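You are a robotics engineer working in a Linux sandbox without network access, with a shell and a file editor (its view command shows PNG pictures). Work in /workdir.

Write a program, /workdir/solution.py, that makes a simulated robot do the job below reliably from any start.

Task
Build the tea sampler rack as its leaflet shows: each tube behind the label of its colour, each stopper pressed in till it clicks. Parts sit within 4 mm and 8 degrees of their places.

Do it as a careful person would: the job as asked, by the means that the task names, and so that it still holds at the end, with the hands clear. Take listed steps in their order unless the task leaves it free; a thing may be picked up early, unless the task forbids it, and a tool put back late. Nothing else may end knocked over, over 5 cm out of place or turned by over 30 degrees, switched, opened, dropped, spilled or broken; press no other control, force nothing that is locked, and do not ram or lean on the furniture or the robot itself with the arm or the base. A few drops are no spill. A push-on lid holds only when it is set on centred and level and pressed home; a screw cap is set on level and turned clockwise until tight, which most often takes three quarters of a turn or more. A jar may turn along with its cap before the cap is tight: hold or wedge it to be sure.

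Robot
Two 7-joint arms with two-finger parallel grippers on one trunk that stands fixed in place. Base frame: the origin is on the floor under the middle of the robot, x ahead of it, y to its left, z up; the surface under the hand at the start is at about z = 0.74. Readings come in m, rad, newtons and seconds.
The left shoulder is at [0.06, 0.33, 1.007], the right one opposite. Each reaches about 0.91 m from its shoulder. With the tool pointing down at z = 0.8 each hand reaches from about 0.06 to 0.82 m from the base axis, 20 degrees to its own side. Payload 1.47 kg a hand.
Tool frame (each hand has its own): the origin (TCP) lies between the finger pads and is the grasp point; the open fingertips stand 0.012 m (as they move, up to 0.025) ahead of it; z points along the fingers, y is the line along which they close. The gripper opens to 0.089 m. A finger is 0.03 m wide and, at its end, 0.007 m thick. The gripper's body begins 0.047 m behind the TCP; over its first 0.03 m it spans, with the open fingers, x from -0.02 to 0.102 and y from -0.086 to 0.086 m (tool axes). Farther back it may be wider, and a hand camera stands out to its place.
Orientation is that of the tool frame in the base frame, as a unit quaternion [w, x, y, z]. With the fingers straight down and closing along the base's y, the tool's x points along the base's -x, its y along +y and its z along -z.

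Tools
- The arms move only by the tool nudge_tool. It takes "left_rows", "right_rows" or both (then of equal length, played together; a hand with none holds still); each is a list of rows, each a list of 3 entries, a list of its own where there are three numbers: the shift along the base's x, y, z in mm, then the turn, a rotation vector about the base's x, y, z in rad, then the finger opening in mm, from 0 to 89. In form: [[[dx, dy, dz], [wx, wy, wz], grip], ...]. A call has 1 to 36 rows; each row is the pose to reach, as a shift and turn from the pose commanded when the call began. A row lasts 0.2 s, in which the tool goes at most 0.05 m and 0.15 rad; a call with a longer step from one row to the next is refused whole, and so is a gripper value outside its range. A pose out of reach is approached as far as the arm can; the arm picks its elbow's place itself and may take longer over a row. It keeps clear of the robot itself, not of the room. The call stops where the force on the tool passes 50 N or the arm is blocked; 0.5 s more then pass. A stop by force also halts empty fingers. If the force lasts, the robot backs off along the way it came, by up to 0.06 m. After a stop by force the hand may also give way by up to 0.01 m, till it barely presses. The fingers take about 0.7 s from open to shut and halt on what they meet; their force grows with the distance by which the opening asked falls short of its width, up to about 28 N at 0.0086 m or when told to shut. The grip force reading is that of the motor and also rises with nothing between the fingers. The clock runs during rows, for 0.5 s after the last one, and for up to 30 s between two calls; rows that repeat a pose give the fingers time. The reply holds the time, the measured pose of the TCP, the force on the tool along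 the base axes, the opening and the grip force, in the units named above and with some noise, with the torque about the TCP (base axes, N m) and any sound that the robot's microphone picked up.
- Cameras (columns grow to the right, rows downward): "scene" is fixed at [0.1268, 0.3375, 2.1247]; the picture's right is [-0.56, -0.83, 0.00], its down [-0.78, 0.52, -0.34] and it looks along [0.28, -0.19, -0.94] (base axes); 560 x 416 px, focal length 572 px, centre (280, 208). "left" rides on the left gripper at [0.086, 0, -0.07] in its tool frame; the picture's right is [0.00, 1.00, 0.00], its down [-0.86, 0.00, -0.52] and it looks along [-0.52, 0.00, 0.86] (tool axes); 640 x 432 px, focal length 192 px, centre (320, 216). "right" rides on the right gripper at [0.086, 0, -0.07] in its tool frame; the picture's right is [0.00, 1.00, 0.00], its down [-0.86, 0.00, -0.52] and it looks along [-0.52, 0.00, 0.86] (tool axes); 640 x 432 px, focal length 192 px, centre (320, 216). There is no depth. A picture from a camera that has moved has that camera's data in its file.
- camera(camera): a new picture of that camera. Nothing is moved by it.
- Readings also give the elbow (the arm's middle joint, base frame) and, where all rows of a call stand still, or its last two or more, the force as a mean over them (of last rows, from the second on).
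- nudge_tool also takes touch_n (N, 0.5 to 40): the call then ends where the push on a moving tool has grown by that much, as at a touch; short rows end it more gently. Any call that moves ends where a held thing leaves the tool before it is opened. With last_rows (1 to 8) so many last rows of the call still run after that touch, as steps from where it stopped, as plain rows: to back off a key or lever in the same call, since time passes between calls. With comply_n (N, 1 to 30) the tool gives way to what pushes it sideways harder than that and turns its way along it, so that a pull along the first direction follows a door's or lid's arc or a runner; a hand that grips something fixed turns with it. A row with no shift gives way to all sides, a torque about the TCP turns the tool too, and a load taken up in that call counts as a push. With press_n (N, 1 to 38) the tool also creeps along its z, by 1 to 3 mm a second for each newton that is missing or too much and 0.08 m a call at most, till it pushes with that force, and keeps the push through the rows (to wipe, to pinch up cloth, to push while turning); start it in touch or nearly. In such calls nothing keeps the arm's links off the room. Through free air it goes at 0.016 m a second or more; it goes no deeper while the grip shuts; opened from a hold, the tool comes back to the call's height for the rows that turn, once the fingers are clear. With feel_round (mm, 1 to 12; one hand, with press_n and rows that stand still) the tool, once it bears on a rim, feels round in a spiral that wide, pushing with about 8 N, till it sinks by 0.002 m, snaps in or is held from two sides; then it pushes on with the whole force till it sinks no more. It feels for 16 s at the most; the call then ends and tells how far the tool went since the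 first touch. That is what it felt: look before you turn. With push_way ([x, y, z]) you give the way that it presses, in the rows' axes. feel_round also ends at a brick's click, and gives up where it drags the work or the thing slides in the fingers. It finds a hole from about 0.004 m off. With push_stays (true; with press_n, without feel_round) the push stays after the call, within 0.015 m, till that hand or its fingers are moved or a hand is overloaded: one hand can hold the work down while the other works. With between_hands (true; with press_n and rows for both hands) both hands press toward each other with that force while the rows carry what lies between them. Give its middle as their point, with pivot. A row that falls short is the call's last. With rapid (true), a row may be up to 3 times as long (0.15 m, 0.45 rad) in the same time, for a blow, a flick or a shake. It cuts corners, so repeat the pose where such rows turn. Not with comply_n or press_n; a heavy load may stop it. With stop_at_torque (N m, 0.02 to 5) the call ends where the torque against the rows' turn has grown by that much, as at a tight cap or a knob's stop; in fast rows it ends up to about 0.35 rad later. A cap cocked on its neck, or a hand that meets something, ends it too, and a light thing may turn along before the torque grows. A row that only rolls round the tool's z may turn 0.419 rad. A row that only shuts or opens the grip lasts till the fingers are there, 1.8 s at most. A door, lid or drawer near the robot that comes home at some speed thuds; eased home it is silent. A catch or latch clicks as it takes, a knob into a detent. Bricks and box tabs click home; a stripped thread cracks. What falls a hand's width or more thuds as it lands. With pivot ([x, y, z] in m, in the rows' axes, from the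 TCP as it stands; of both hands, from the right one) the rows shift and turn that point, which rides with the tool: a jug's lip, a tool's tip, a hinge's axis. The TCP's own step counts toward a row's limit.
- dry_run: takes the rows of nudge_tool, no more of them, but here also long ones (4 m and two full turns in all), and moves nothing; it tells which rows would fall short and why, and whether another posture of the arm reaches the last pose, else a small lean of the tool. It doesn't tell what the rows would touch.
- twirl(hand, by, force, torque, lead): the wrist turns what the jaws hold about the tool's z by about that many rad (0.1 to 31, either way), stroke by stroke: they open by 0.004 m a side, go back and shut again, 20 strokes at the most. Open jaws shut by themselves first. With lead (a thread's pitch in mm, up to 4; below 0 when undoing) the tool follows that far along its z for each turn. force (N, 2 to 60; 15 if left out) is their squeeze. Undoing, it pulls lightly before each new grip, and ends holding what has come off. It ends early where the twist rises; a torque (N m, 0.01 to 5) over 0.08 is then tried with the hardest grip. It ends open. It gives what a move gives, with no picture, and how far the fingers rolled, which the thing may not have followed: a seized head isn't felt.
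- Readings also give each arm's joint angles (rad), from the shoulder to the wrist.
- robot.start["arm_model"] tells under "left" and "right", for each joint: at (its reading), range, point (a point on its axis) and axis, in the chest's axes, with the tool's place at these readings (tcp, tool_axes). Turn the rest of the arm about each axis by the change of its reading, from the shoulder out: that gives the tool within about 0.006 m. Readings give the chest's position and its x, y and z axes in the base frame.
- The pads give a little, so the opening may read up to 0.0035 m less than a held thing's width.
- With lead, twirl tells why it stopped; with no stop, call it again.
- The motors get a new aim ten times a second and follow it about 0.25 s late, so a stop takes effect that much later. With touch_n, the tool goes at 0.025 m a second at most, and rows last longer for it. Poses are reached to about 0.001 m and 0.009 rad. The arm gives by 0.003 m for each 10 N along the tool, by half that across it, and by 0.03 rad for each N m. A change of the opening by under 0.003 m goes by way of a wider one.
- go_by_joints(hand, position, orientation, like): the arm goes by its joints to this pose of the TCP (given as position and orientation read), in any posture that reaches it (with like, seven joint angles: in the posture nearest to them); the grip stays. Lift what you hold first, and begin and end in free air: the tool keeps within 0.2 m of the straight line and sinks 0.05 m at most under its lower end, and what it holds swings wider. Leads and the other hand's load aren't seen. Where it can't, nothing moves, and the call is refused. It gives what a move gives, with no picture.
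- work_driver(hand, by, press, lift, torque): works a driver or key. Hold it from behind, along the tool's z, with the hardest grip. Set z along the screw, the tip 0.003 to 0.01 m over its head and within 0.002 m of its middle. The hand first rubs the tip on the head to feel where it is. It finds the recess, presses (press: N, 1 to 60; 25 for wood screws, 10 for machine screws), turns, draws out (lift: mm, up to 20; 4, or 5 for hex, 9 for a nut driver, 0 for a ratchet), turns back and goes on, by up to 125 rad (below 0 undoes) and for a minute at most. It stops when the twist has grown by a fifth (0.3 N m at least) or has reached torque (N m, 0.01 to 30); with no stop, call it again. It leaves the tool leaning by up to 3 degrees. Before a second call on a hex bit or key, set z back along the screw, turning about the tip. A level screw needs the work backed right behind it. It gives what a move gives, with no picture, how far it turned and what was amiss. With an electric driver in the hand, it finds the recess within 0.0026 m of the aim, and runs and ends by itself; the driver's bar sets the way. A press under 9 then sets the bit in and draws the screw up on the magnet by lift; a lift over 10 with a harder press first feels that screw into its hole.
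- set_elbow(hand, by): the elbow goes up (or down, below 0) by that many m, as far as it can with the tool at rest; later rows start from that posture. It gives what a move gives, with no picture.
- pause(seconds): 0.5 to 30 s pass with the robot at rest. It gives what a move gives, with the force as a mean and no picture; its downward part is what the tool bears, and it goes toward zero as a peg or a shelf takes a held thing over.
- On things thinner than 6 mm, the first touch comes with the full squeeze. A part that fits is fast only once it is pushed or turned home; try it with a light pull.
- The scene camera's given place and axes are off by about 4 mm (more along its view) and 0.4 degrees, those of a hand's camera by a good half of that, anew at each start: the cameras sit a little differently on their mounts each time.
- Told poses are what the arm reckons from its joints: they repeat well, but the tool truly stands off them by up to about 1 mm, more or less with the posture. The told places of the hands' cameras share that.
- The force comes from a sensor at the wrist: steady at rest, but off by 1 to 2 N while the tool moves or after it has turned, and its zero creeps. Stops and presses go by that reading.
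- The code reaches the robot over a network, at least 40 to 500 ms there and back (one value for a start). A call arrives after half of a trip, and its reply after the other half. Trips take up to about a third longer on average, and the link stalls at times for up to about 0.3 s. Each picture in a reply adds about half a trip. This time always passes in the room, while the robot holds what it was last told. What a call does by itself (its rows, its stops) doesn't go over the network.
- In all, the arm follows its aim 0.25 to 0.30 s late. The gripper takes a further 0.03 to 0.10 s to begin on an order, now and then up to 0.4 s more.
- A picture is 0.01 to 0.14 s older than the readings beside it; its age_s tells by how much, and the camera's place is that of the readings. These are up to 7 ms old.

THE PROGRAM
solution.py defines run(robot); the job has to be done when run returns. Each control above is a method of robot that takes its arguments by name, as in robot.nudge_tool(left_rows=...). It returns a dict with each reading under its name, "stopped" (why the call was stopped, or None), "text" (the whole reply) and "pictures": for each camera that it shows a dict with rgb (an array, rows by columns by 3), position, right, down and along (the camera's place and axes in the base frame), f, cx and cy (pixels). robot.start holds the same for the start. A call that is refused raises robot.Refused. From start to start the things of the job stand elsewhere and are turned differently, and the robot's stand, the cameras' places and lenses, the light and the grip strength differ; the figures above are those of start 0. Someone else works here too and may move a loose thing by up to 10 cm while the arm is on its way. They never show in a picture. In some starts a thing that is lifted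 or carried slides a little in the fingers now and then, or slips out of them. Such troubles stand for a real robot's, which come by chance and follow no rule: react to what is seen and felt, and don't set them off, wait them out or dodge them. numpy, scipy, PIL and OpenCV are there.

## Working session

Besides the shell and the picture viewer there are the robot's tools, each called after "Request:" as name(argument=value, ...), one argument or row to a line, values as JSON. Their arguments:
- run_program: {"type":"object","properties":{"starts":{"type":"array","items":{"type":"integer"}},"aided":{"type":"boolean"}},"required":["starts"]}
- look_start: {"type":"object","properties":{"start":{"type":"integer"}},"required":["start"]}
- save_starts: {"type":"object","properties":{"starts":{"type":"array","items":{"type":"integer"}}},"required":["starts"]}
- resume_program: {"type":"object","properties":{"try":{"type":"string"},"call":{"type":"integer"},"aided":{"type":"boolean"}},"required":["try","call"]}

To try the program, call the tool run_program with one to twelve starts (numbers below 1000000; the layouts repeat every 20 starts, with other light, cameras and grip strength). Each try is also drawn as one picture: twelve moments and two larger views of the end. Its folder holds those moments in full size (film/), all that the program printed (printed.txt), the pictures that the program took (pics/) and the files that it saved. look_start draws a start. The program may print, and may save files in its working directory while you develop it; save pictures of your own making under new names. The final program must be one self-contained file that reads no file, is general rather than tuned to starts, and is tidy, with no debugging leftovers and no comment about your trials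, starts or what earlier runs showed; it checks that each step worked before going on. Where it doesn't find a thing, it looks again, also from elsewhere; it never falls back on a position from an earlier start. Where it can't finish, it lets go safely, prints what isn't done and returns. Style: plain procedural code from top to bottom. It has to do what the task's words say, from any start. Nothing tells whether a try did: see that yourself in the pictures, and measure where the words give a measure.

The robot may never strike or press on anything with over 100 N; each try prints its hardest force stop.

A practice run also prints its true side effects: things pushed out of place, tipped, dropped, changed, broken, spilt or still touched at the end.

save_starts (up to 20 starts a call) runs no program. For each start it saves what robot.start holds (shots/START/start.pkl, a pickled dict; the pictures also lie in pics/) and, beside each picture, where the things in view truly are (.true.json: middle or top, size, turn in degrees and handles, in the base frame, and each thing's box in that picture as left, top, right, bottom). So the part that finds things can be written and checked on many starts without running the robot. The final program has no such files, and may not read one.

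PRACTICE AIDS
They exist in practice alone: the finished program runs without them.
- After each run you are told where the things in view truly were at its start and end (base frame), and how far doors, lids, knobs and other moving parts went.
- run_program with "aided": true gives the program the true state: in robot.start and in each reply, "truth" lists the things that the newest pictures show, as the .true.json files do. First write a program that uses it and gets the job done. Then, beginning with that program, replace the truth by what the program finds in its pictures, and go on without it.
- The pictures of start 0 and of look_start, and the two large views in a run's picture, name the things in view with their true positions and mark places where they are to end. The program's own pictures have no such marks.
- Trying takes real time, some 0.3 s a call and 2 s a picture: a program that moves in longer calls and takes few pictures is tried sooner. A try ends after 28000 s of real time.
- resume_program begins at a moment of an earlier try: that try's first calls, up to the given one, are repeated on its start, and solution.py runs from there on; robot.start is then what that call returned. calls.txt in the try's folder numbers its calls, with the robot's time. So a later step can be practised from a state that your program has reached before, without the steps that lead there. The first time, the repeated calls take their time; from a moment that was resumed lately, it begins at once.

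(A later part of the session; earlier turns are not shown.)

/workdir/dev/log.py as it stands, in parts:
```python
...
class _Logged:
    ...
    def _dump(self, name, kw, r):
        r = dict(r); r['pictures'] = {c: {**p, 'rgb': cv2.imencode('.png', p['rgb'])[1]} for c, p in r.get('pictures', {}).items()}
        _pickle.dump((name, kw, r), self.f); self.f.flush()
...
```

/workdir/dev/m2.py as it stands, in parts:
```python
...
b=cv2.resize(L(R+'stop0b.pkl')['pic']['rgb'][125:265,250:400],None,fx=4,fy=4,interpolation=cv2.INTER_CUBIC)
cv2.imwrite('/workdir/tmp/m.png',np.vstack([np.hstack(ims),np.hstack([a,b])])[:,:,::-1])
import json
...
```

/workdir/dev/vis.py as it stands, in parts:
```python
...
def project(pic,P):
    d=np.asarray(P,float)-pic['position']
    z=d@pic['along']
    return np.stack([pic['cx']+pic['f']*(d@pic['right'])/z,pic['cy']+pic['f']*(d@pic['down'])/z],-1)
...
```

```bash
cd /workdir; for d in runs/00[5-9]* runs/010*; do echo == $d; cut -c1-170 $d/printed.txt; done
```

```text
== runs/005_start11
right [ 0.4  -0.22  1.06] rel 0.31 err [-0.2 -0.3 -0.8] [ 0.002 -0.002  0.   ] [0.449, -0.419, -0.11, 2.182, -0.044, 1.375, -2.786] dt 1.7 []
left [0.4  0.22 1.06] rel 0.31 err [ 0.  -0.4 -0.6] [ 0.002 -0.002  0.002] [1.501, -0.733, -0.836, 2.145, -0.522, 1.545, -2.313] dt 1.5 []
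right [ 0.36 -0.42  1.06] rel 0.50 err [ 0.4 -0.2  0.1] [ 0.003 -0.003 -0.005] [0.126, -0.604, -0.311, 2.286, -0.171, 1.435, -2.454] dt 3.2 []
left [0.39  0.361 0.9  ] rel 0.24 err [ 0.2 -0.2 -0.2] [-0.002  0.002 -0.004] [1.148, -0.925, -1.11, 2.555, -0.845, 1.26, -2.213] dt 2.2 []
left [0.383 0.318 0.97 ] rel 1.47 err [ 0.1 -0.4 -0.2] [ 0.006 -0.     0.003] [0.97, -0.735, -0.766, 2.478, -0.511, 1.281, -1.197] dt 3.3 []
left [0.376 0.264 0.9  ] rel 2.74 err [-0.1  0.  -0.5] [ 0.005  0.003 -0.002] [0.819, -0.496, -0.595, 2.637, -0.335, 0.958, -0.131] dt 3.4 []
left [0.545 0.4   0.97 ] rel 1.90 err [ 0.1 -0.1 -0.1] [-0.001  0.005 -0.003] [0.902, 0.154, -1.1, 1.943, 0.15, 1.138, -1.358] dt 2.8 []
left [0.548 0.333 0.905] rel 2.04 err [ 0.3  0.4 -0.2] [ 0.     0.004 -0.002] [0.963, 0.246, -1.025, 2.059, 0.255, 0.972, -1.295] dt 2.8 []
left [0.548 0.333 0.852] rel 2.04 err [-0.1  0.1  0.1] [-0.001  0.006 -0.002] [0.88, 0.351, -0.93, 2.114, 0.374, 0.853, -1.375] dt 1.9 []
left [0.557 0.439 0.905] rel 1.83 err [-0.4  0.3 -0.8] [-0.001  0.006 -0.002] [0.714, 0.349, -1.018, 1.972, 0.349, 1.012, -1.567] dt 3.1 []
left [0.557 0.439 0.852] rel 1.83 err [-0.2  0.1 -0.2] [ 0.001  0.006 -0.003] [0.639, 0.438, -0.925, 2.025, 0.445, 0.899, -1.63] dt 1.9 []
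left [0.36 0.42 1.06] rel 0.50 err [-0.2 -0.2 -0.3] [-0.002 -0.001 -0.003] [0.716, -0.81, -0.674, 2.264, -0.468, 1.564, -2.136] dt 5.1 []
right [0.348 0.281 0.9  ] rel 0.43 err [-0.2 -0.3 -1.1] [-0.001  0.004  0.001] [0.934, 0.845, 0.354, 1.037, -0.269, 1.306, -2.595] dt 4.6 []
right [0.363 0.251 0.97 ] rel 1.49 err [ 0.1 -0.3 -0.2] [ 0.004 -0.001  0.002] [0.974, 0.7, 0.199, 1.051, -0.129, 1.398, -1.599] dt 3.4 []
right [0.384 0.248 0.9  ] rel 2.56 err [-0.3  0.1  0. ] [-0.001 -0.001  0.001] [1.072, 0.747, -0.019, 1.159, 0.01, 1.236, -0.592] dt 3.3 []
right [ 0.485 -0.072  0.865] rel 0.50 err [-0.2 -0.3 -0.3] [ 0.002 -0.002 -0.004] [0.447, 0.216, 0.103, 2.086, -0.028, 0.84, -2.618] dt 5.1 []
right [ 0.485 -0.072  0.8  ] rel 0.50 err [ 0.2  0.1 -0.2] [ 0.002 -0.002 -0.004] [0.497, 0.339, 0.049, 2.129, -0.024, 0.672, -2.62] dt 2.1 []
right [ 0.41  -0.072  0.865] rel 0.50 err [-0.2 -0.3 -0.6] [ 0.004 -0.002 -0.001] [0.511, 0.03, 0.122, 2.328, -0.002, 0.782, -2.641] dt 3.1 []
right [ 0.41  -0.072  0.8  ] rel 0.50 err [-0.3  0.  -0.2] [ 0.004 -0.002  0.001] [0.51, 0.173, 0.124, 2.375, -0.035, 0.593, -2.616] dt 1.9 []
right [ 0.635 -0.129  0.85 ] rel 0.50 err [-0.4 -0.1 -0.6] [0.    0.006 0.006] [0.354, 0.586, -0.024, 1.573, 0.019, 0.988, -2.66] dt 4.1 []
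right [ 0.635 -0.129  0.772] rel 0.50 err [ 0.  -0.2 -0.4] [ 0.002  0.002 -0.005] [0.372, 0.709, -0.045, 1.614, 0.044, 0.82, -2.667] dt 2.0 []
right [0.554 0.133 0.89 ] rel 1.71 err [-0.1  0.3 -0.2] [-0.004  0.002 -0.002] [0.794, 0.838, -0.073, 1.037, 0.056, 1.274, -1.45] dt 4.3 []
real time 85 s, began 21:01:41
== runs/005_start18
left [0.4  0.22 1.06] rel 0.31 err [-0.4  0.   0.4] [-0.002 -0.002  0.002] [0.401, -0.419, -0.072, 2.18, -0.03, 1.377, -2.8] dt 1.7 []
right [ 0.4  -0.22  1.06] rel 0.31 err [ 0.8 -0.2 -0.8] [-0.002  0.002  0.002] [1.367, -0.646, -0.775, 2.152, -0.436, 1.492, -2.403] dt 1.4 []
right [ 0.36 -0.42  1.06] rel 0.50 err [-0.5 -0.1 -0.1] [ 0.001  0.002 -0.005] [0.874, -0.906, -0.74, 2.246, -0.559, 1.639, -2.026] dt 2.8 []
left [ 0.47  -0.087  0.9  ] rel 0.48 err [-0.3 -0.3 -0.3] [ 0.004 -0.003  0.002] [0.648, 0.449, 0.178, 1.648, -0.094, 1.054, -2.601] dt 2.9 []
left [ 0.502 -0.041  0.97 ] rel 1.48 err [ 0.1 -0.5  0.4] [ 0.003 -0.001  0.001] [0.679, 0.363, 0.026, 1.559, -0.012, 1.218, -1.649] dt 3.1 []
left [ 0.527 -0.003  0.9  ] rel 2.50 err [ 0.2 -0.2  0.1] [0.002 0.003 0.004] [0.763, 0.412, -0.169, 1.7, 0.079, 1.042, -0.686] dt 3.0 []
left [0.672 0.257 0.97 ] rel 1.55 err [ 0.5 -0.3  0.8] [-0.003  0.    -0.   ] [0.293, 0.527, -0.244, 1.33, 0.127, 1.3, -1.662] dt 2.9 []
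left [0.636 0.201 0.905] rel 1.65 err [ 0. -1.  0.] [-0.    -0.003  0.002] [0.393, 0.464, -0.209, 1.611, 0.106, 1.077, -1.553] dt 2.6 []
left [0.636 0.201 0.852] rel 1.65 err [-0.1  0.  -0.5] [-0.     0.     0.002] [0.38, 0.527, -0.192, 1.674, 0.117, 0.951, -1.562] dt 1.7 []
left [0.704 0.282 0.905] rel 1.51 err [-0.1 -0.5  0.1] [-0.    -0.003  0.002] [0.234, 0.679, -0.236, 1.276, 0.159, 1.204, -1.717] dt 2.8 []
left [0.704 0.282 0.852] rel 1.51 err [ 0.  -0.8  0.4] [-0.     0.     0.002] [0.229, 0.726, -0.218, 1.349, 0.164, 1.082, -1.723] dt 1.7 []
left [0.36 0.42 1.06] rel 0.50 err [-0.6 -0.9  0.1] [ 0.003 -0.003 -0.001] [0.15, -0.613, -0.319, 2.29, -0.187, 1.436, -2.442] dt 4.8 []
right [ 0.47  -0.082  0.9  ] rel 0.37 err [-0.  -0.1 -0.2] [ 0.004  0.004 -0.003] [2.505, -0.318, -1.89, 2.1, -0.363, 0.972, -2.505] dt 3.2 []
right [ 0.501 -0.056  0.97 ] rel 1.48 err [ 0.8 -0.2  0.1] [ 0.004  0.    -0.002] [2.733, -0.312, -2.063, 1.824, -0.293, 1.18, -1.45] dt 3.1 []
right [ 0.525 -0.021  0.9  ] rel 2.61 err [ 0.5 -0.2 -0.7] [-0.004 -0.    -0.004] [2.896, -0.592, -2.122, 1.744, -0.559, 1.127, -0.162] dt 3.0 []
right [ 0.451 -0.212  0.865] rel 0.50 err [-0.3 -0.1  0.1] [-0.002 -0.002 -0.001] [1.861, -0.757, -1.456, 2.353, -0.878, 1.098, -1.984] dt 5.2 []
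right [ 0.451 -0.212  0.8  ] rel 0.50 err [-0.3  0.4 -0.1] [-0.002 -0.002 -0.001] [2.005, -0.761, -1.698, 2.388, -1.011, 0.944, -1.922] dt 1.6 []
right [ 0.496 -0.268  0.865] rel 0.50 err [ 0.4 -0.4  0.2] [ 0.002  0.002 -0.005] [1.848, -0.761, -1.566, 2.234, -0.874, 1.11, -2.004] dt 2.9 []
right [ 0.496 -0.268  0.8  ] rel 0.50 err [ 0.   0.3 -0.9] [ 0.003  0.004 -0.005] [1.972, -0.803, -1.775, 2.269, -1.009, 0.977, -1.939] dt 1.7 []
right [ 0.69  -0.279  0.85 ] rel 0.50 err [-0.1 -0.3 -0.3] [-0.001  0.006 -0.006] [2.517, -1.038, -1.993, 1.374, -0.942, 1.326, -2.166] dt 3.6 []
right [ 0.69  -0.279  0.772] rel 0.50 err [ 0.2 -0.4 -0.4] [ 0.002  0.002 -0.004] [2.524, -1.147, -2.059, 1.417, -1.038, 1.201, -2.128] dt 1.7 []
right [ 0.668 -0.032  0.89 ] rel 2.01 err [0.4 0.3 0. ] [-0.004  0.001 -0.003] [3.058, -1.265, -1.703, 0.963, -1.246, 1.642, -0.716] dt 4.4 []
real time 77 s, began 21:01:09
== runs/005_start19
left [0.4  0.22 1.06] rel 0.31 err [ 0.1  0.1 -0.3] [-0.002 -0.002 -0.   ] [0.642, -0.433, -0.265, 2.178, -0.112, 1.382, -2.719] dt 1.4 []
right [ 0.4  -0.22  1.06] rel 0.31 err [ 0.1 -0.5  0.5] [ 0.002 -0.002  0.002] [1.337, -0.635, -0.757, 2.155, -0.421, 1.485, -2.419] dt 1.3 []
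right [ 0.36 -0.42  1.06] rel 0.50 err [-0.5 -0.9 -0.5] [ 0.006 -0.002  0.001] [0.843, -0.89, -0.731, 2.251, -0.543, 1.621, -2.053] dt 2.4 []
left [0.383 0.011 0.9  ] rel 0.28 err [-0.4 -0.1 -0.4] [0.    0.002 0.001] [0.867, 0.03, -0.087, 2.211, 0.003, 0.902, -2.862] dt 2.4 []
left [ 0.339 -0.004  0.97 ] rel 1.48 err [ 0.3  0.1 -0.1] [-0.004 -0.001 -0.001] [0.869, -0.115, 0.003, 2.159, 0.003, 1.093, -1.67] dt 2.8 []
left [ 0.287 -0.026  0.9  ] rel 2.71 err [-0.5 -0.5  0.3] [-0.002  0.001  0.   ] [0.86, -0.072, 0.143, 2.325, 0.016, 0.888, -0.449] dt 3.0 []
left [0.327 0.267 0.97 ] rel 1.93 err [-0.8  0.2  0. ] [-0.002  0.004 -0.003] [0.607, -0.74, -0.312, 2.625, -0.216, 1.243, -1.007] dt 2.7 []
left [0.307 0.203 0.905] rel 2.17 err [-0.3 -0.4 -0.2] [ 0.001  0.004 -0.003] [0.689, -0.625, -0.211, 2.768, -0.145, 0.998, -0.853] dt 2.4 []
left [0.307 0.203 0.852] rel 2.17 err [-0.2  0.1  0. ] [ 0.002  0.006 -0.003] [0.686, -0.501, -0.234, 2.857, -0.155, 0.785, -0.859] dt 1.5 []
left [0.351 0.3   0.905] rel 1.80 err [-0.2  0.2 -0.3] [ 0.    -0.003 -0.002] [0.527, -0.6, -0.415, 2.726, -0.276, 0.993, -1.119] dt 2.6 []
left [0.351 0.3   0.852] rel 1.80 err [ 0.4 -0.1  0.4] [-0.    -0.    -0.002] [0.531, -0.471, -0.461, 2.808, -0.29, 0.782, -1.127] dt 1.4 []
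left [0.36 0.42 1.06] rel 0.50 err [-0.2  0.1  0. ] [ 0.002 -0.004 -0.001] [0.641, -0.771, -0.634, 2.269, -0.428, 1.538, -2.18] dt 4.1 []
right [0.383 0.02  0.9  ] rel 0.36 err [-0.5  0.  -0.2] [-0.002 -0.     0.002] [1.724, 0.162, -0.927, 2.122, 0.159, 0.927, -2.902] dt 3.2 []
right [ 0.339 -0.016  0.97 ] rel 1.48 err [ 0.6 -0.9  0.1] [ 0.001 -0.003 -0.003] [1.745, -0.257, -0.84, 2.208, -0.213, 1.112, -1.489] dt 2.8 []
right [ 0.287 -0.046  0.9  ] rel 2.63 err [ 0.6 -0.4  0.3] [-0.003  0.003 -0.002] [1.525, -0.323, -0.613, 2.515, -0.232, 0.911, -0.326] dt 2.9 []
right [ 0.248 -0.166  0.865] rel 1.70 err [-0.2 -0.2  0.3] [ 0.002  0.004 -0.003] [1.382, -0.836, -0.721, 2.892, -0.604, 1.033, -0.965] dt 3.4 []
right [ 0.248 -0.166  0.8  ] rel 1.70 err [ 0.1 -0.6 -0.2] [-0.001  0.003 -0.003] [1.422, -0.588, -0.892, 2.967, -0.721, 0.712, -0.946] dt 1.5 []
right [ 0.345 -0.159  0.865] rel 0.50 err [ 0.2 -1.  -0.2] [ 0.002  0.002 -0.   ] [1.733, -0.763, -1.171, 2.615, -0.815, 1.059, -2.011] dt 3.8 []
right [ 0.345 -0.159  0.8  ] rel 0.50 err [-0.1 -0.4 -0.1] [-0.     0.004 -0.   ] [1.895, -0.644, -1.452, 2.662, -0.939, 0.829, -1.963] dt 1.4 []
right [ 0.528 -0.124  0.85 ] rel 0.50 err [ 0.2 -0.9 -0.6] [ 0.004 -0.    -0.003] [2.454, -0.73, -1.873, 1.988, -0.812, 1.065, -2.094] dt 3.5 []
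right [ 0.528 -0.124  0.772] rel 0.50 err [-0.3  0.3 -0.1] [ 0.004  0.002 -0.001] [2.557, -0.85, -2.035, 2.007, -0.97, 0.944, -2.011] dt 1.4 []
right [0.522 0.118 0.89 ] rel 2.43 err [  1.3 -37.2  10.1] [0.004 0.004 0.237] [3.058, -1.197, -1.627, 1.375, -1.189, 1.588, -0.436] dt 4.1 []
real time 74 s, began 21:01:41
== runs/005_start5
right [ 0.4  -0.22  1.06] rel 0.31 err [-0.4 -0.1  0.4] [ 0.002 -0.004  0.   ] [1.117, -0.539, -0.618, 2.168, -0.305, 1.431, -2.531] dt 1.6 []
left [0.4  0.22 1.06] rel 0.31 err [ 0.  -0.2 -0.2] [0. 0. 0.] [0.646, -0.431, -0.267, 2.176, -0.113, 1.384, -2.717] dt 1.2 []
right [ 0.36 -0.42  1.06] rel 0.50 err [ 0.3 -0.6  0.1] [ 0.001  0.002 -0.005] [0.684, -0.785, -0.658, 2.26, -0.449, 1.555, -2.154] dt 3.1 []
left [0.372 0.052 0.9  ] rel 0.37 err [-0.2 -0.5 -0.3] [0.001 0.004 0.   ] [0.841, -0.08, -0.113, 2.335, -0.01, 0.89, -2.768] dt 2.4 []
left [0.398 0.021 0.97 ] rel 1.48 err [-0.1 -0.4 -0.3] [ 0.001 -0.002 -0.001] [0.796, -0.037, -0.052, 2.075, -0.005, 1.103, -1.66] dt 3.3 []
left [ 0.416 -0.018  0.9  ] rel 2.61 err [ 0.2 -0.2 -0.6] [-0.001 -0.002  0.004] [0.817, 0.166, -0.045, 2.04, 0.009, 0.932, -0.534] dt 3.3 []
left [0.366 0.331 0.97 ] rel 2.16 err [-0.8  0.3 -0.4] [-0.001 -0.002 -0.004] [0.459, -0.63, -0.396, 2.55, -0.248, 1.192, -0.754] dt 3.5 []
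left [0.376 0.265 0.905] rel 2.37 err [-0.3  0.  -0.1] [ 0.001 -0.003 -0.004] [0.545, -0.454, -0.332, 2.642, -0.18, 0.937, -0.63] dt 2.9 []
left [0.376 0.265 0.852] rel 2.37 err [ 0.1 -0.2  0.3] [ 0.002 -0.001 -0.004] [0.548, -0.332, -0.358, 2.719, -0.173, 0.742, -0.646] dt 2.0 []
left [0.373 0.371 0.905] rel 2.03 err [ 0.  -0.2  0.4] [ 0.003 -0.004 -0.005] [0.408, -0.525, -0.522, 2.655, -0.309, 0.972, -0.857] dt 3.1 []
left [0.373 0.371 0.852] rel 2.03 err [-0.1 -0.2  0.4] [ 0.002 -0.001 -0.004] [0.419, -0.398, -0.576, 2.737, -0.311, 0.768, -0.874] dt 1.9 []
left [0.36 0.42 1.06] rel 0.50 err [ 0.1 -0.5  0.3] [-0.002 -0.001  0.003] [0.663, -0.778, -0.646, 2.264, -0.436, 1.546, -2.166] dt 5.3 []
right [0.372 0.059 0.9  ] rel 0.49 err [-0.7  0.6  0. ] [ 0.    -0.002 -0.   ] [1.326, 0.187, -0.45, 2.035, 0.099, 0.939, -2.721] dt 3.8 []
right [0.399 0.008 0.97 ] rel 1.48 err [0.2 0.2 0. ] [ 0.003 -0.003 -0.003] [1.293, 0.028, -0.515, 2.004, 0.016, 1.108, -1.672] dt 3.3 []
right [ 0.417 -0.037  0.9  ] rel 2.48 err [ 0.7 -0.6 -0.3] [-0.004  0.005 -0.006] [1.216, 0.066, -0.538, 2.176, 0.042, 0.915, -0.688] dt 3.3 []
right [ 0.37  -0.167  0.865] rel 0.50 err [-0.1  0.  -0.4] [-0.002  0.004 -0.002] [1.241, -0.328, -0.764, 2.604, -0.312, 0.808, -2.4] dt 5.5 []
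right [ 0.37  -0.167  0.8  ] rel 0.50 err [-0.1 -0.3 -0.2] [-0.002  0.006 -0.002] [1.323, -0.091, -0.859, 2.669, -0.133, 0.543, -2.543] dt 1.9 []
right [ 0.283 -0.231  0.865] rel 1.70 err [0.1 0.1 0. ] [ 0.001  0.002 -0.   ] [0.784, -0.742, -0.412, 2.93, -0.34, 0.939, -1.18] dt 4.7 []
right [ 0.283 -0.231  0.8  ] rel 1.70 err [ 0.  -0.4 -0.5] [ 0.001  0.004 -0.   ] [0.784, -0.49, -0.482, 3.014, -0.387, 0.609, -1.183] dt 1.9 []
right [ 0.555 -0.146  0.85 ] rel 0.50 err [-0.2 -0.2  0.4] [-0.002 -0.006 -0.002] [0.967, 0.408, -0.663, 1.963, 0.319, 0.873, -2.861] dt 4.7 []
right [ 0.555 -0.146  0.772] rel 0.50 err [ 0.5 -0.1  0.8] [-0.004  0.    -0.002] [0.904, 0.569, -0.581, 1.983, 0.459, 0.724, -2.951] dt 1.8 []
right [0.466 0.213 0.89 ] rel 2.55 err [0.1 0.3 0.1] [0.002 0.004 0.   ] [1.274, 0.932, -0.67, 1.021, 0.539, 1.346, -0.819] dt 5.2 []
real time 83 s, began 21:01:11
== runs/005_start7
wrapped right -6.289193288963302
left [0.4  0.22 1.06] rel 0.31 err [-0.4  0.7 -0.7] [-0.002 -0.002 -0.   ] [0.302, -0.417, 0.007, 2.182, 0.003, 1.375, -2.833] dt 2.0 []
right [ 0.4  -0.22  1.06] rel 0.31 err [-0.5  0.2  0. ] [-0.002  0.006  0.002] [0.171, -0.414, 0.115, 2.173, 0.047, 1.384, -2.875] dt 11.3 []
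right [ 0.36 -0.42  1.06] rel 0.50 err [ 0.  -0.2  0.4] [-0.002  0.001 -0.005] [-0.175, -0.571, -0.086, 2.29, -0.049, 1.419, -2.583] dt 2.2 []
left [ 0.355 -0.149  0.9  ] rel 0.44 err [ 0.4  0.3 -0.1] [-0.002  0.001  0.002] [0.688, 0.393, 0.38, 1.756, -0.166, 1.025, -2.592] dt 3.7 []
left [ 0.352 -0.089  0.97 ] rel 1.48 err [0.2 0.8 0.1] [-0.003 -0.003 -0.002] [0.698, 0.136, 0.279, 1.876, -0.042, 1.133, -1.634] dt 2.7 []
left [ 0.339 -0.034  0.9  ] rel 2.53 err [0.4 0.2 0.2] [0.003 0.    0.001] [0.693, 0.047, 0.225, 2.19, -0.014, 0.908, -0.597] dt 2.6 []
left [0.507 0.141 0.97 ] rel 1.53 err [-0.6 -0.5 -0.2] [-0.001  0.002 -0.   ] [0.417, 0.051, -0.016, 1.972, 0.003, 1.121, -1.607] dt 3.1 []
left [0.456 0.099 0.905] rel 1.66 err [-0.6 -1.2 -0.2] [-0.001  0.002  0.002] [0.48, 0.038, 0.051, 2.185, 0.002, 0.922, -1.477] dt 2.4 []
left [0.456 0.099 0.852] rel 1.66 err [ 0.  -0.3 -0.2] [-0.002  0.003  0.002] [0.475, 0.127, 0.054, 2.246, -0.005, 0.77, -1.475] dt 2.0 []
left [0.544 0.157 0.905] rel 1.48 err [ 0.   0.1 -0.2] [-0.002  0.003  0.002] [0.358, 0.211, -0.017, 1.963, 0.007, 0.969, -1.669] dt 2.5 []
left [0.544 0.157 0.852] rel 1.48 err [-0.2  0.2  0.3] [-0.002  0.006  0.002] [0.405, 0.288, -0.068, 2.023, 0.03, 0.834, -1.684] dt 1.3 []
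left [0.36 0.42 1.06] rel 0.50 err [-0.7 -0.4 -0.3] [ 0.    -0.006  0.003] [0.15, -0.614, -0.325, 2.293, -0.187, 1.435, -2.44] dt 4.2 []
right [ 0.356 -0.141  0.9  ] rel 0.27 err [-0.3  0.2 -0.1] [-0.     0.    -0.002] [0.339, -0.319, 0.225, 2.562, 0.091, 0.894, -2.937] dt 2.6 []
right [ 0.35  -0.101  0.97 ] rel 1.47 err [-0.2  0.3 -0.2] [-0.001  0.003 -0.01 ] [0.183, -0.374, 0.438, 2.368, 0.173, 1.122, -1.81] dt 2.7 []
right [ 0.336 -0.054  0.9  ] rel 2.69 err [-0.6 -0.  -0.4] [ 0.004  0.001 -0.004] [0.009, -0.243, 0.757, 2.433, 0.216, 0.897, -0.618] dt 2.8 []
right [ 0.255 -0.279  0.865] rel 1.70 err [-0.2 -0.4  0.1] [-0.     0.003 -0.002] [0.11, -0.963, 0.175, 3.056, 0.164, 1.049, -1.566] dt 3.2 []
right [ 0.255 -0.279  0.8  ] rel 1.70 err [-0.3  0.   0. ] [-0.005  0.004 -0.006] [0.08, -0.717, 0.295, 3.159, 0.297, 0.705, -1.614] dt 1.3 []
right [ 0.244 -0.342  0.865] rel 1.70 err [-0.4 -0.1 -0.9] [-0.001  0.002 -0.005] [-0.168, -1.082, 0.131, 3.101, 0.126, 1.124, -1.534] dt 2.6 []
right [ 0.244 -0.342  0.8  ] rel 1.70 err [-0.3 -0.2 -0.1] [ 0.     0.003 -0.001] [0.738, -1.456, -1.236, 3.115, -1.23, 1.466, -0.663] dt 2.5 []
right [ 0.521 -0.344  0.85 ] rel 0.50 err [-0.1  0.8 -0.1] [-0.002 -0.001  0.002] [1.803, -1.307, -1.452, 2.129, -1.288, 1.532, -1.812] dt 4.3 []
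right [ 0.521 -0.344  0.772] rel 0.50 err [-0.3  0.7 -0.3] [-0.004  0.001  0.002] [1.822, -1.384, -1.623, 2.161, -1.443, 1.428, -1.787] dt 1.2 []
right [ 0.525 -0.138  0.89 ] rel 2.08 err [-0.3 -0.6 -0.5] [ 0.    -0.    -0.001] [2.32, -1.025, -1.555, 1.95, -1.051, 1.391, -0.365] dt 4.1 []
real time 83 s, began 21:01:11
== runs/005_start8
left [0.4  0.22 1.06] rel 0.31 err [-0.8 -0.1  0. ] [-0.002  0.    -0.   ] [0.457, -0.419, -0.117, 2.18, -0.047, 1.379, -2.782] dt 1.8 []
right [ 0.4  -0.22  1.06] rel 0.31 err [-0.2 -0.5 -0.2] [ 0.    -0.002  0.   ] [1.169, -0.559, -0.653, 2.166, -0.332, 1.442, -2.505] dt 1.4 []
right [ 0.36 -0.42  1.06] rel 0.50 err [-0.6 -0.4  0. ] [-0.003 -0.003 -0.003] [0.721, -0.813, -0.674, 2.262, -0.473, 1.569, -2.128] dt 2.3 []
left [ 0.451 -0.152  0.9  ] rel 0.46 err [-0.3 -0.7 -0.6] [ 0.004 -0.001 -0.001] [0.759, 0.578, 0.176, 1.447, -0.11, 1.127, -2.618] dt 3.2 []
left [ 0.462 -0.093  0.97 ] rel 1.48 err [-0.1 -0.9  0.4] [-0.004 -0.001  0.   ] [0.838, 0.384, -0.031, 1.531, 0.016, 1.223, -1.669] dt 2.7 []
left [ 0.464 -0.041  0.9  ] rel 2.51 err [ 0.2  0.2 -0.2] [0.001 0.002 0.004] [0.892, 0.33, -0.168, 1.82, 0.065, 1.0, -0.668] dt 2.9 []
left [0.4   0.229 0.97 ] rel 1.46 err [-0.6  0.6 -0.5] [ 0.002 -0.003 -0.002] [0.724, -0.428, -0.387, 2.419, -0.178, 1.127, -1.529] dt 2.6 []
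left [0.35  0.185 0.905] rel 1.63 err [ 0.2 -0.3 -0.4] [ 0.004 -0.002 -0.   ] [0.764, -0.438, -0.29, 2.635, -0.157, 0.935, -1.379] dt 2.3 []
left [0.35  0.185 0.852] rel 1.63 err [ 0.2 -0.7  0. ] [ 0.001 -0.002 -0.   ] [0.768, -0.318, -0.316, 2.714, -0.147, 0.737, -1.396] dt 1.4 []
left [0.437 0.246 0.905] rel 1.39 err [-0.4  0.   0.1] [ 0.001 -0.002 -0.   ] [0.695, -0.223, -0.464, 2.442, -0.127, 0.902, -1.653] dt 2.5 []
left [0.437 0.246 0.852] rel 1.39 err [ 0.  -0.4  0.3] [-0.  0. -0.] [0.7, -0.106, -0.482, 2.51, -0.075, 0.728, -1.696] dt 1.3 []
left [0.36 0.42 1.06] rel 0.50 err [-0.1  0.1  0.2] [-0.002 -0.001  0.003] [0.511, -0.712, -0.564, 2.274, -0.358, 1.501, -2.253] dt 3.6 []
right [ 0.452 -0.146  0.9  ] rel 0.31 err [-0.4 -0.6  0.5] [-0.004 -0.     0.002] [1.44, -0.07, -0.991, 2.286, -0.079, 0.897, -2.775] dt 2.6 []
right [ 0.46  -0.107  0.97 ] rel 1.48 err [-0.9 -0.2  0.6] [-0.    -0.004  0.   ] [1.36, -0.068, -0.831, 2.082, -0.059, 1.101, -1.616] dt 2.8 []
right [ 0.461 -0.059  0.9  ] rel 2.66 err [-0.4 -0.4  0.1] [-0.003 -0.002 -0.004] [1.468, 0.194, -0.909, 2.093, 0.185, 0.937, -0.611] dt 2.7 []
right [ 0.342 -0.321  0.865] rel 0.50 err [-0.5 -0.7 -0.1] [ 0.003  0.003 -0.   ] [1.052, -0.929, -1.031, 2.765, -0.846, 1.152, -1.974] dt 4.5 []
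right [ 0.342 -0.321  0.8  ] rel 0.50 err [-0.5 -0.2  0.3] [ 0.003  0.003 -0.   ] [1.152, -0.773, -1.29, 2.82, -1.016, 0.904, -1.922] dt 1.4 []
right [ 0.451 -0.304  0.865] rel 0.50 err [ 0.1 -0.7  0.1] [ 0.004 -0.001 -0.002] [1.518, -0.641, -1.393, 2.423, -0.764, 1.005, -2.063] dt 2.7 []
right [ 0.451 -0.304  0.8  ] rel 0.50 err [-0.3 -0.4  0.1] [ 0.004 -0.001 -0.002] [1.721, -0.602, -1.688, 2.464, -0.876, 0.817, -2.011] dt 1.4 []
right [ 0.516 -0.321  0.85 ] rel 0.50 err [ 0.   0.3 -0.8] [0.003 0.003 0.006] [1.84, -0.632, -1.723, 2.206, -0.771, 0.988, -2.093] dt 2.7 []
right [ 0.516 -0.321  0.772] rel 0.50 err [-0.3  0.5 -0.3] [ 0.002  0.001 -0.002] [2.016, -0.731, -1.974, 2.225, -0.955, 0.848, -1.981] dt 1.4 []
right [ 0.28 -0.16  0.89] rel 2.19 err [-0.5 -0.5  0.4] [ 0.003  0.    -0.004] [1.21, -0.684, -0.555, 2.787, -0.407, 0.998, -0.613] dt 3.9 []
real time 70 s, began 21:01:11
== runs/010*cut: 'runs/010*/printed.txt': No such file or directory
```

```bash
cd /workdir/dev; cat > data.py <<'EOF'
import pickle, cv2, numpy as np, glob
def load(d):
    out=[]
    with open(f'/workdir/runs/{d}/log.pkl','rb') as f:
        while True:
            try: n,kw,r=pickle.load(f)
            except Exception: break
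            for c,p in r['pictures'].items(): p['rgb']=cv2.imdecode(p['rgb'],cv2.IMREAD_UNCHANGED)
            out.append((n,kw,r))
    return out
def shots(d):
    """(index, hand, picture, last move reply, truth)"""
    res=[];last=None
    for i,(n,kw,r) in enumerate(load(d)):
        if 'left_position' in r: last=r
        if n=='camera': res.append((i,kw['camera'],r['pictures'][kw['camera']],last,r.get('truth')))
    return res
def sheet(ims,cols,out='/workdir/tmp/m.png',labels=None):
    H=max(i.shape[0] for i in ims);W=max(i.shape[1] for i in ims)
    ims=[cv2.copyMakeBorder(np.ascontiguousarray(i[:,:,::-1]),0,H-i.shape[0],0,W-i.shape[1],0) for i in ims]
    if labels:
        for i,l in zip(ims,labels): cv2.putText(i,str(l),(3,14),0,0.5,(0,0,255),1,cv2.LINE_AA)
    while len(ims)%cols: ims.append(np.zeros_like(ims[0]))
    cv2.imwrite(out,np.vstack([np.hstack(ims[i:i+cols]) for i in range(0,len(ims),cols)]))
EOF
python3 -c "
from data import *
ims=[];lab=[]
for s in (7,11,18,5,19,8):
    S=shots(f'005_start{s}')
    for k in (2,6,9,13,14,17,18,19):
        p=S[k][2]['rgb']
        ims.append(cv2.resize(p[60:380,160:480],None,fx=0.75,fy=0.75,interpolation=cv2.INTER_AREA)); lab.append(f'{s}/{k}')
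sheet(ims,8,labels=lab)
"
```

```text
(no output)
```

View /workdir/tmp/m.png

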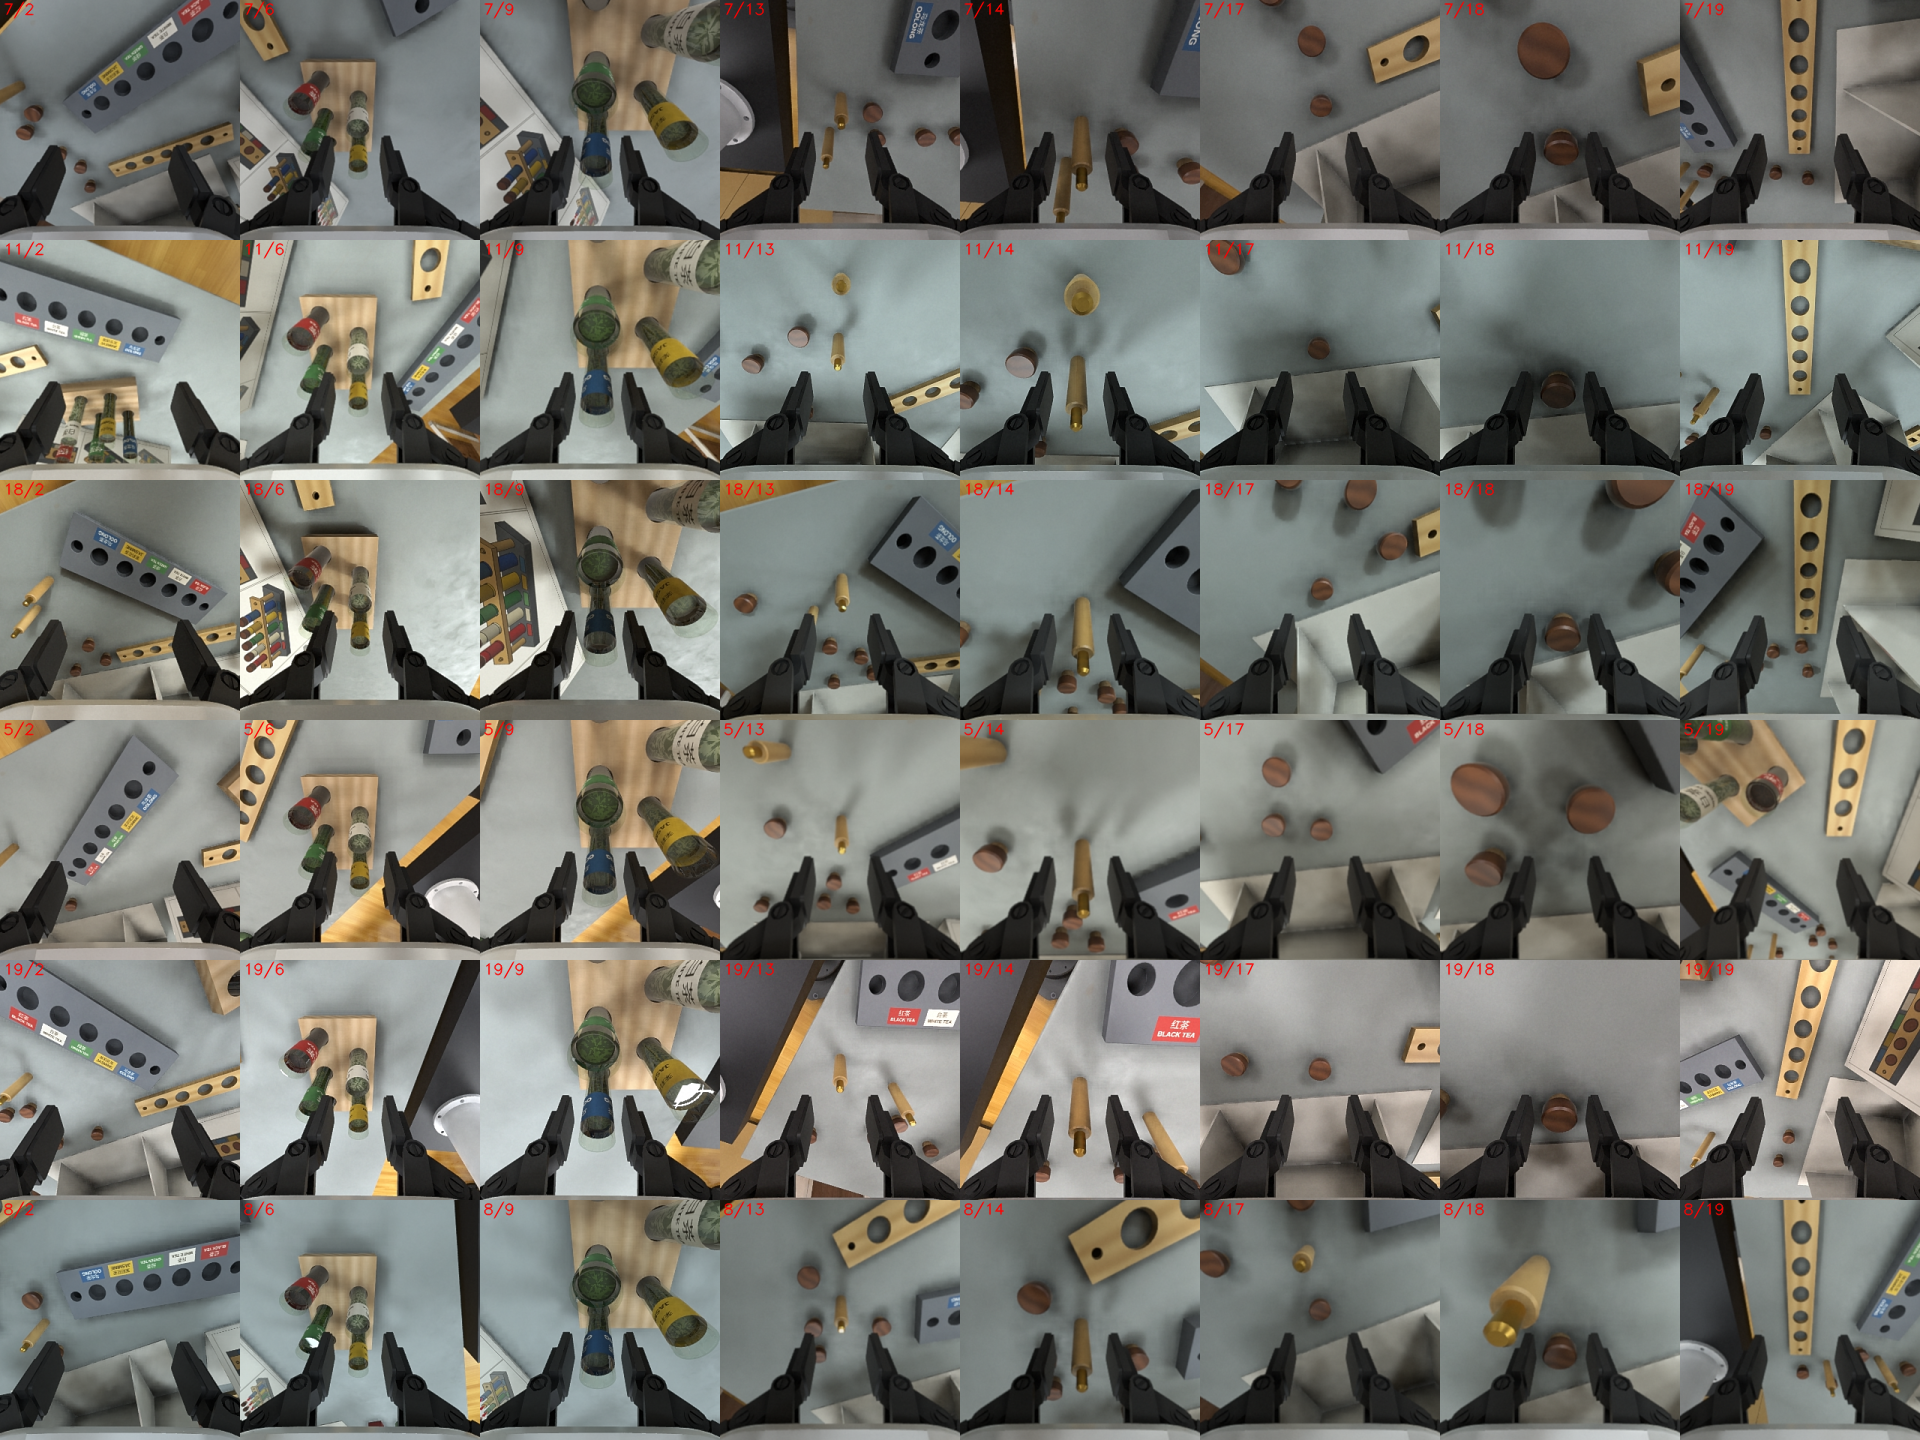

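```bash
cd /workdir/dev; cat > c1.py <<'EOF'
from data import *
import vis
np.set_printoptions(precision=2,suppress=True,linewidth=200)
def samp(pic,P):
    uv=vis.project(pic,np.array(P))-0.5
    if not(3<uv[0]<636 and 3<uv[1]<250): return None
    return cv2.getRectSubPix(pic['rgb'].astype(np.float32),(3,3),tuple(map(float,uv))).reshape(-1,3).mean(0)
acc={}
for s in (7,11,18,5,19,8):
    S=shots(f'005_start{s}'); W={}
    line={}
    for i,h,pic,last,truth in S:
        g=np.stack(np.meshgrid(np.arange(0.22,0.58,0.01),np.arange(-0.42,0.42,0.01),[0.74]),-1).reshape(-1,3)
        uv=vis.project(pic,g); ok=((g-pic['position'])@pic['along']>0)&(uv[:,0]>0)&(uv[:,0]<639)&(uv[:,1]>0)&(uv[:,1]<235)
        c=pic['rgb'][uv[ok,1].astype(int),uv[ok,0].astype(int)].astype(float)+1
        m=np.median(np.log(c/c[:,1:2]),0); lum=np.median(c[:,1])
        line.setdefault(h,[]).append('%.2f,%.2f,%d'%(m[0],m[2],lum))
        if h not in W: W[h]=np.exp(m)
        def add(n,P):
            v=samp(pic,P)
            if v is not None: v=v/W[h]; acc.setdefault(n,[]).append([np.log(v[0]/v[1]),np.log(v[1]/v[2]),v[1]/lum])
        for t in truth:
            c=np.array(t['centre']); y=np.radians(t['yaw']); ex=np.array([np.cos(y),np.sin(y),0]); ey=np.array([-ex[1],ex[0],0])
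            if 'stopper' in t['name']: add('stopper',c+[0,0,0.008])
            if 'post' in t['name']: add('post',c)
            if 'rail' in t['name']: add('rail',c+0.103*ex+[0,0,0.005])
            if 'block' in t['name']: add('block',c+0.07*ex-0.03*ey+[0,0,0.014])
            if 'foot' in t['name']:
                add('foot',c+0.028*ey+[0,0,0.011]); add('hole',c+[0,0,0.011])
                for k,n in enumerate('red cream green yellow blue'.split()): add('L'+n,c+((k-2)*0.042+0.012)*ex-0.026*ey+[0,0,0.011])
            if 'sample' in t['name']:
                d=pic['position']-c; d[2]=0
                if np.linalg.norm(d)>0.06:
                    d/=np.linalg.norm(d); add('B'+t['name'].split()[0],c+0.0125*d+[0,0,0.03]); add('T'+t['name'].split()[0],c+0.0105*d+[0,0,0.0])
    for h in line: print(s,h,' '.join(line[h]))
for n,v in sorted(acc.items()):
    v=np.array(v); print('%-8s'%n,len(v),'R/G',np.percentile(v[:,0],[10,50,90]),'G/B',np.percentile(v[:,1],[10,50,90]),'lum',np.percentile(v[:,2],[10,50,90]))
EOF
python3 c1.py
```

```text
7 left -0.05,0.01,132 -0.05,0.01,106 -0.06,0.01,123 -0.05,0.01,109 -0.05,0.01,137 -0.05,0.01,119 -0.05,0.01,120 -0.05,0.01,132 -0.05,0.00,133
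7 right -0.01,-0.02,113 -0.02,-0.01,115 -0.01,-0.02,108 -0.01,-0.02,92 -0.01,-0.02,99 -0.01,-0.01,93 -0.01,-0.02,109 -0.01,-0.02,102 -0.01,-0.02,109 -0.01,-0.02,107 -0.01,-0.01,109
11 left -0.05,-0.03,172 -0.05,-0.03,183 -0.05,-0.03,148 -0.05,-0.03,172 -0.05,-0.04,143 -0.05,-0.03,161 -0.05,-0.04,146 -0.05,-0.04,146 -0.04,-0.06,120
11 right -0.09,-0.01,173 -0.09,-0.01,163 -0.09,-0.01,133 -0.09,-0.01,132 -0.10,-0.01,170 -0.10,-0.01,145 -0.10,-0.01,172 -0.10,-0.01,169 -0.10,-0.01,150 -0.10,-0.01,140 -0.09,-0.01,162
18 left -0.03,-0.06,151 -0.03,-0.05,142 -0.02,-0.05,149 -0.02,-0.07,112 -0.04,-0.04,188 -0.04,-0.04,180 -0.04,-0.03,175 -0.04,-0.03,180 -0.04,-0.03,186
18 right -0.08,-0.03,147 -0.08,-0.02,136 -0.07,-0.04,136 -0.08,-0.03,125 -0.08,-0.02,129 -0.08,-0.02,140 -0.08,-0.02,127 -0.08,-0.02,133 -0.09,-0.02,146 -0.09,-0.02,137 -0.07,-0.03,108
5 left -0.01,-0.04,167 -0.01,-0.04,151 -0.01,-0.04,163 -0.01,-0.04,166 -0.01,-0.04,173 -0.01,-0.04,160 -0.01,-0.04,141 0.01,-0.10,180 0.04,-0.21,153
5 right -0.02,-0.05,164 -0.03,-0.05,148 -0.02,-0.05,157 -0.03,-0.05,144 -0.03,-0.05,156 -0.03,-0.05,152 -0.02,-0.05,158 -0.02,-0.05,164 -0.02,-0.05,157 -0.02,-0.05,138 -0.01,-0.12,150
19 left -0.04,-0.01,183 -0.04,0.00,162 -0.04,0.00,170 -0.04,0.00,162 -0.04,-0.01,178 -0.04,-0.01,177 -0.03,-0.01,176 -0.04,-0.01,201 -0.03,-0.02,180
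19 right 0.01,-0.02,181 0.01,-0.02,163 0.01,-0.02,184 0.01,-0.02,146 0.01,-0.01,153 0.01,-0.01,167 0.01,-0.02,165 0.01,-0.01,162 0.01,-0.02,152 0.01,-0.02,142 0.01,-0.02,153
8 left -0.10,0.01,135 -0.10,0.01,137 -0.10,0.01,151 -0.10,0.01,151 -0.09,0.01,170 -0.09,0.01,156 -0.09,0.01,139 -0.09,0.01,156 -0.09,0.01,152
8 right -0.06,-0.02,146 -0.06,-0.02,116 -0.06,-0.02,131 -0.06,-0.02,117 -0.06,-0.02,126 -0.06,-0.02,125 -0.06,-0.02,134 -0.06,-0.02,114 -0.06,-0.02,116 -0.06,-0.02,129 -0.06,-0.02,136
Bblue    26 R/G [-0.43 -0.27 -0.13] G/B [-0.34 -0.21 -0.14] lum [0.29 0.42 0.58]
Bcream   29 R/G [0.07 0.08 0.09] G/B [0.07 0.08 0.13] lum [0.81 1.1  1.28]
Bgreen   23 R/G [-0.33 -0.21 -0.12] G/B [0.31 0.36 0.48] lum [0.46 0.61 0.69]
Bred     30 R/G [0.44 0.71 1.15] G/B [0.07 0.12 0.16] lum [0.25 0.43 0.68]
Byellow  31 R/G [0.21 0.24 0.27] G/B [0.76 1.07 1.16] lum [0.42 0.73 0.94]
Lblue    60 R/G [-0.36 -0.26 -0.17] G/B [-0.35 -0.28 -0.2 ] lum [0.56 0.75 0.97]
Lcream   67 R/G [0.01 0.06 0.07] G/B [-0.01  0.02  0.06] lum [1.32 1.53 1.73]
Lgreen   66 R/G [-0.4  -0.34 -0.26] G/B [0.28 0.38 0.43] lum [0.81 0.99 1.13]
Lred     61 R/G [0.65 0.89 1.  ] G/B [0.01 0.04 0.06] lum [0.43 0.53 0.69]
Lyellow  65 R/G [0.16 0.19 0.22] G/B [0.65 0.77 0.93] lum [0.94 1.18 1.4 ]
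Tblue    29 R/G [-0.01  0.07  0.1 ] G/B [0.13 0.2  0.47] lum [0.29 0.34 0.53]
Tcream   32 R/G [0.02 0.03 0.06] G/B [0.22 0.24 0.3 ] lum [0.53 0.66 0.79]
Tgreen   31 R/G [-0.13 -0.03  0.09] G/B [0.1  0.28 0.73] lum [0.31 0.47 0.62]
Tred     37 R/G [0.09 0.15 0.29] G/B [0.06 0.12 0.32] lum [0.2  0.3  0.43]
Tyellow  39 R/G [0.01 0.07 0.09] G/B [0.15 0.28 0.53] lum [0.32 0.43 0.61]
block    65 R/G [0.2  0.21 0.23] G/B [0.23 0.25 0.27] lum [0.91 1.   1.13]
foot     66 R/G [-0.01 -0.    0.01] G/B [-0.06 -0.06 -0.05] lum [0.7  0.81 0.91]
hole     65 R/G [-0.03 -0.01  0.  ] G/B [-0.09 -0.08 -0.05] lum [0.11 0.33 0.4 ]
post     83 R/G [0.21 0.24 0.29] G/B [0.38 0.44 0.5 ] lum [0.65 0.79 1.1 ]
rail     45 R/G [0.13 0.2  0.25] G/B [0.25 0.32 0.41] lum [0.86 1.21 1.36]
stopper  182 R/G [0.26 0.39 0.45] G/B [0.11 0.23 0.32] lum [0.41 0.52 0.67]
```

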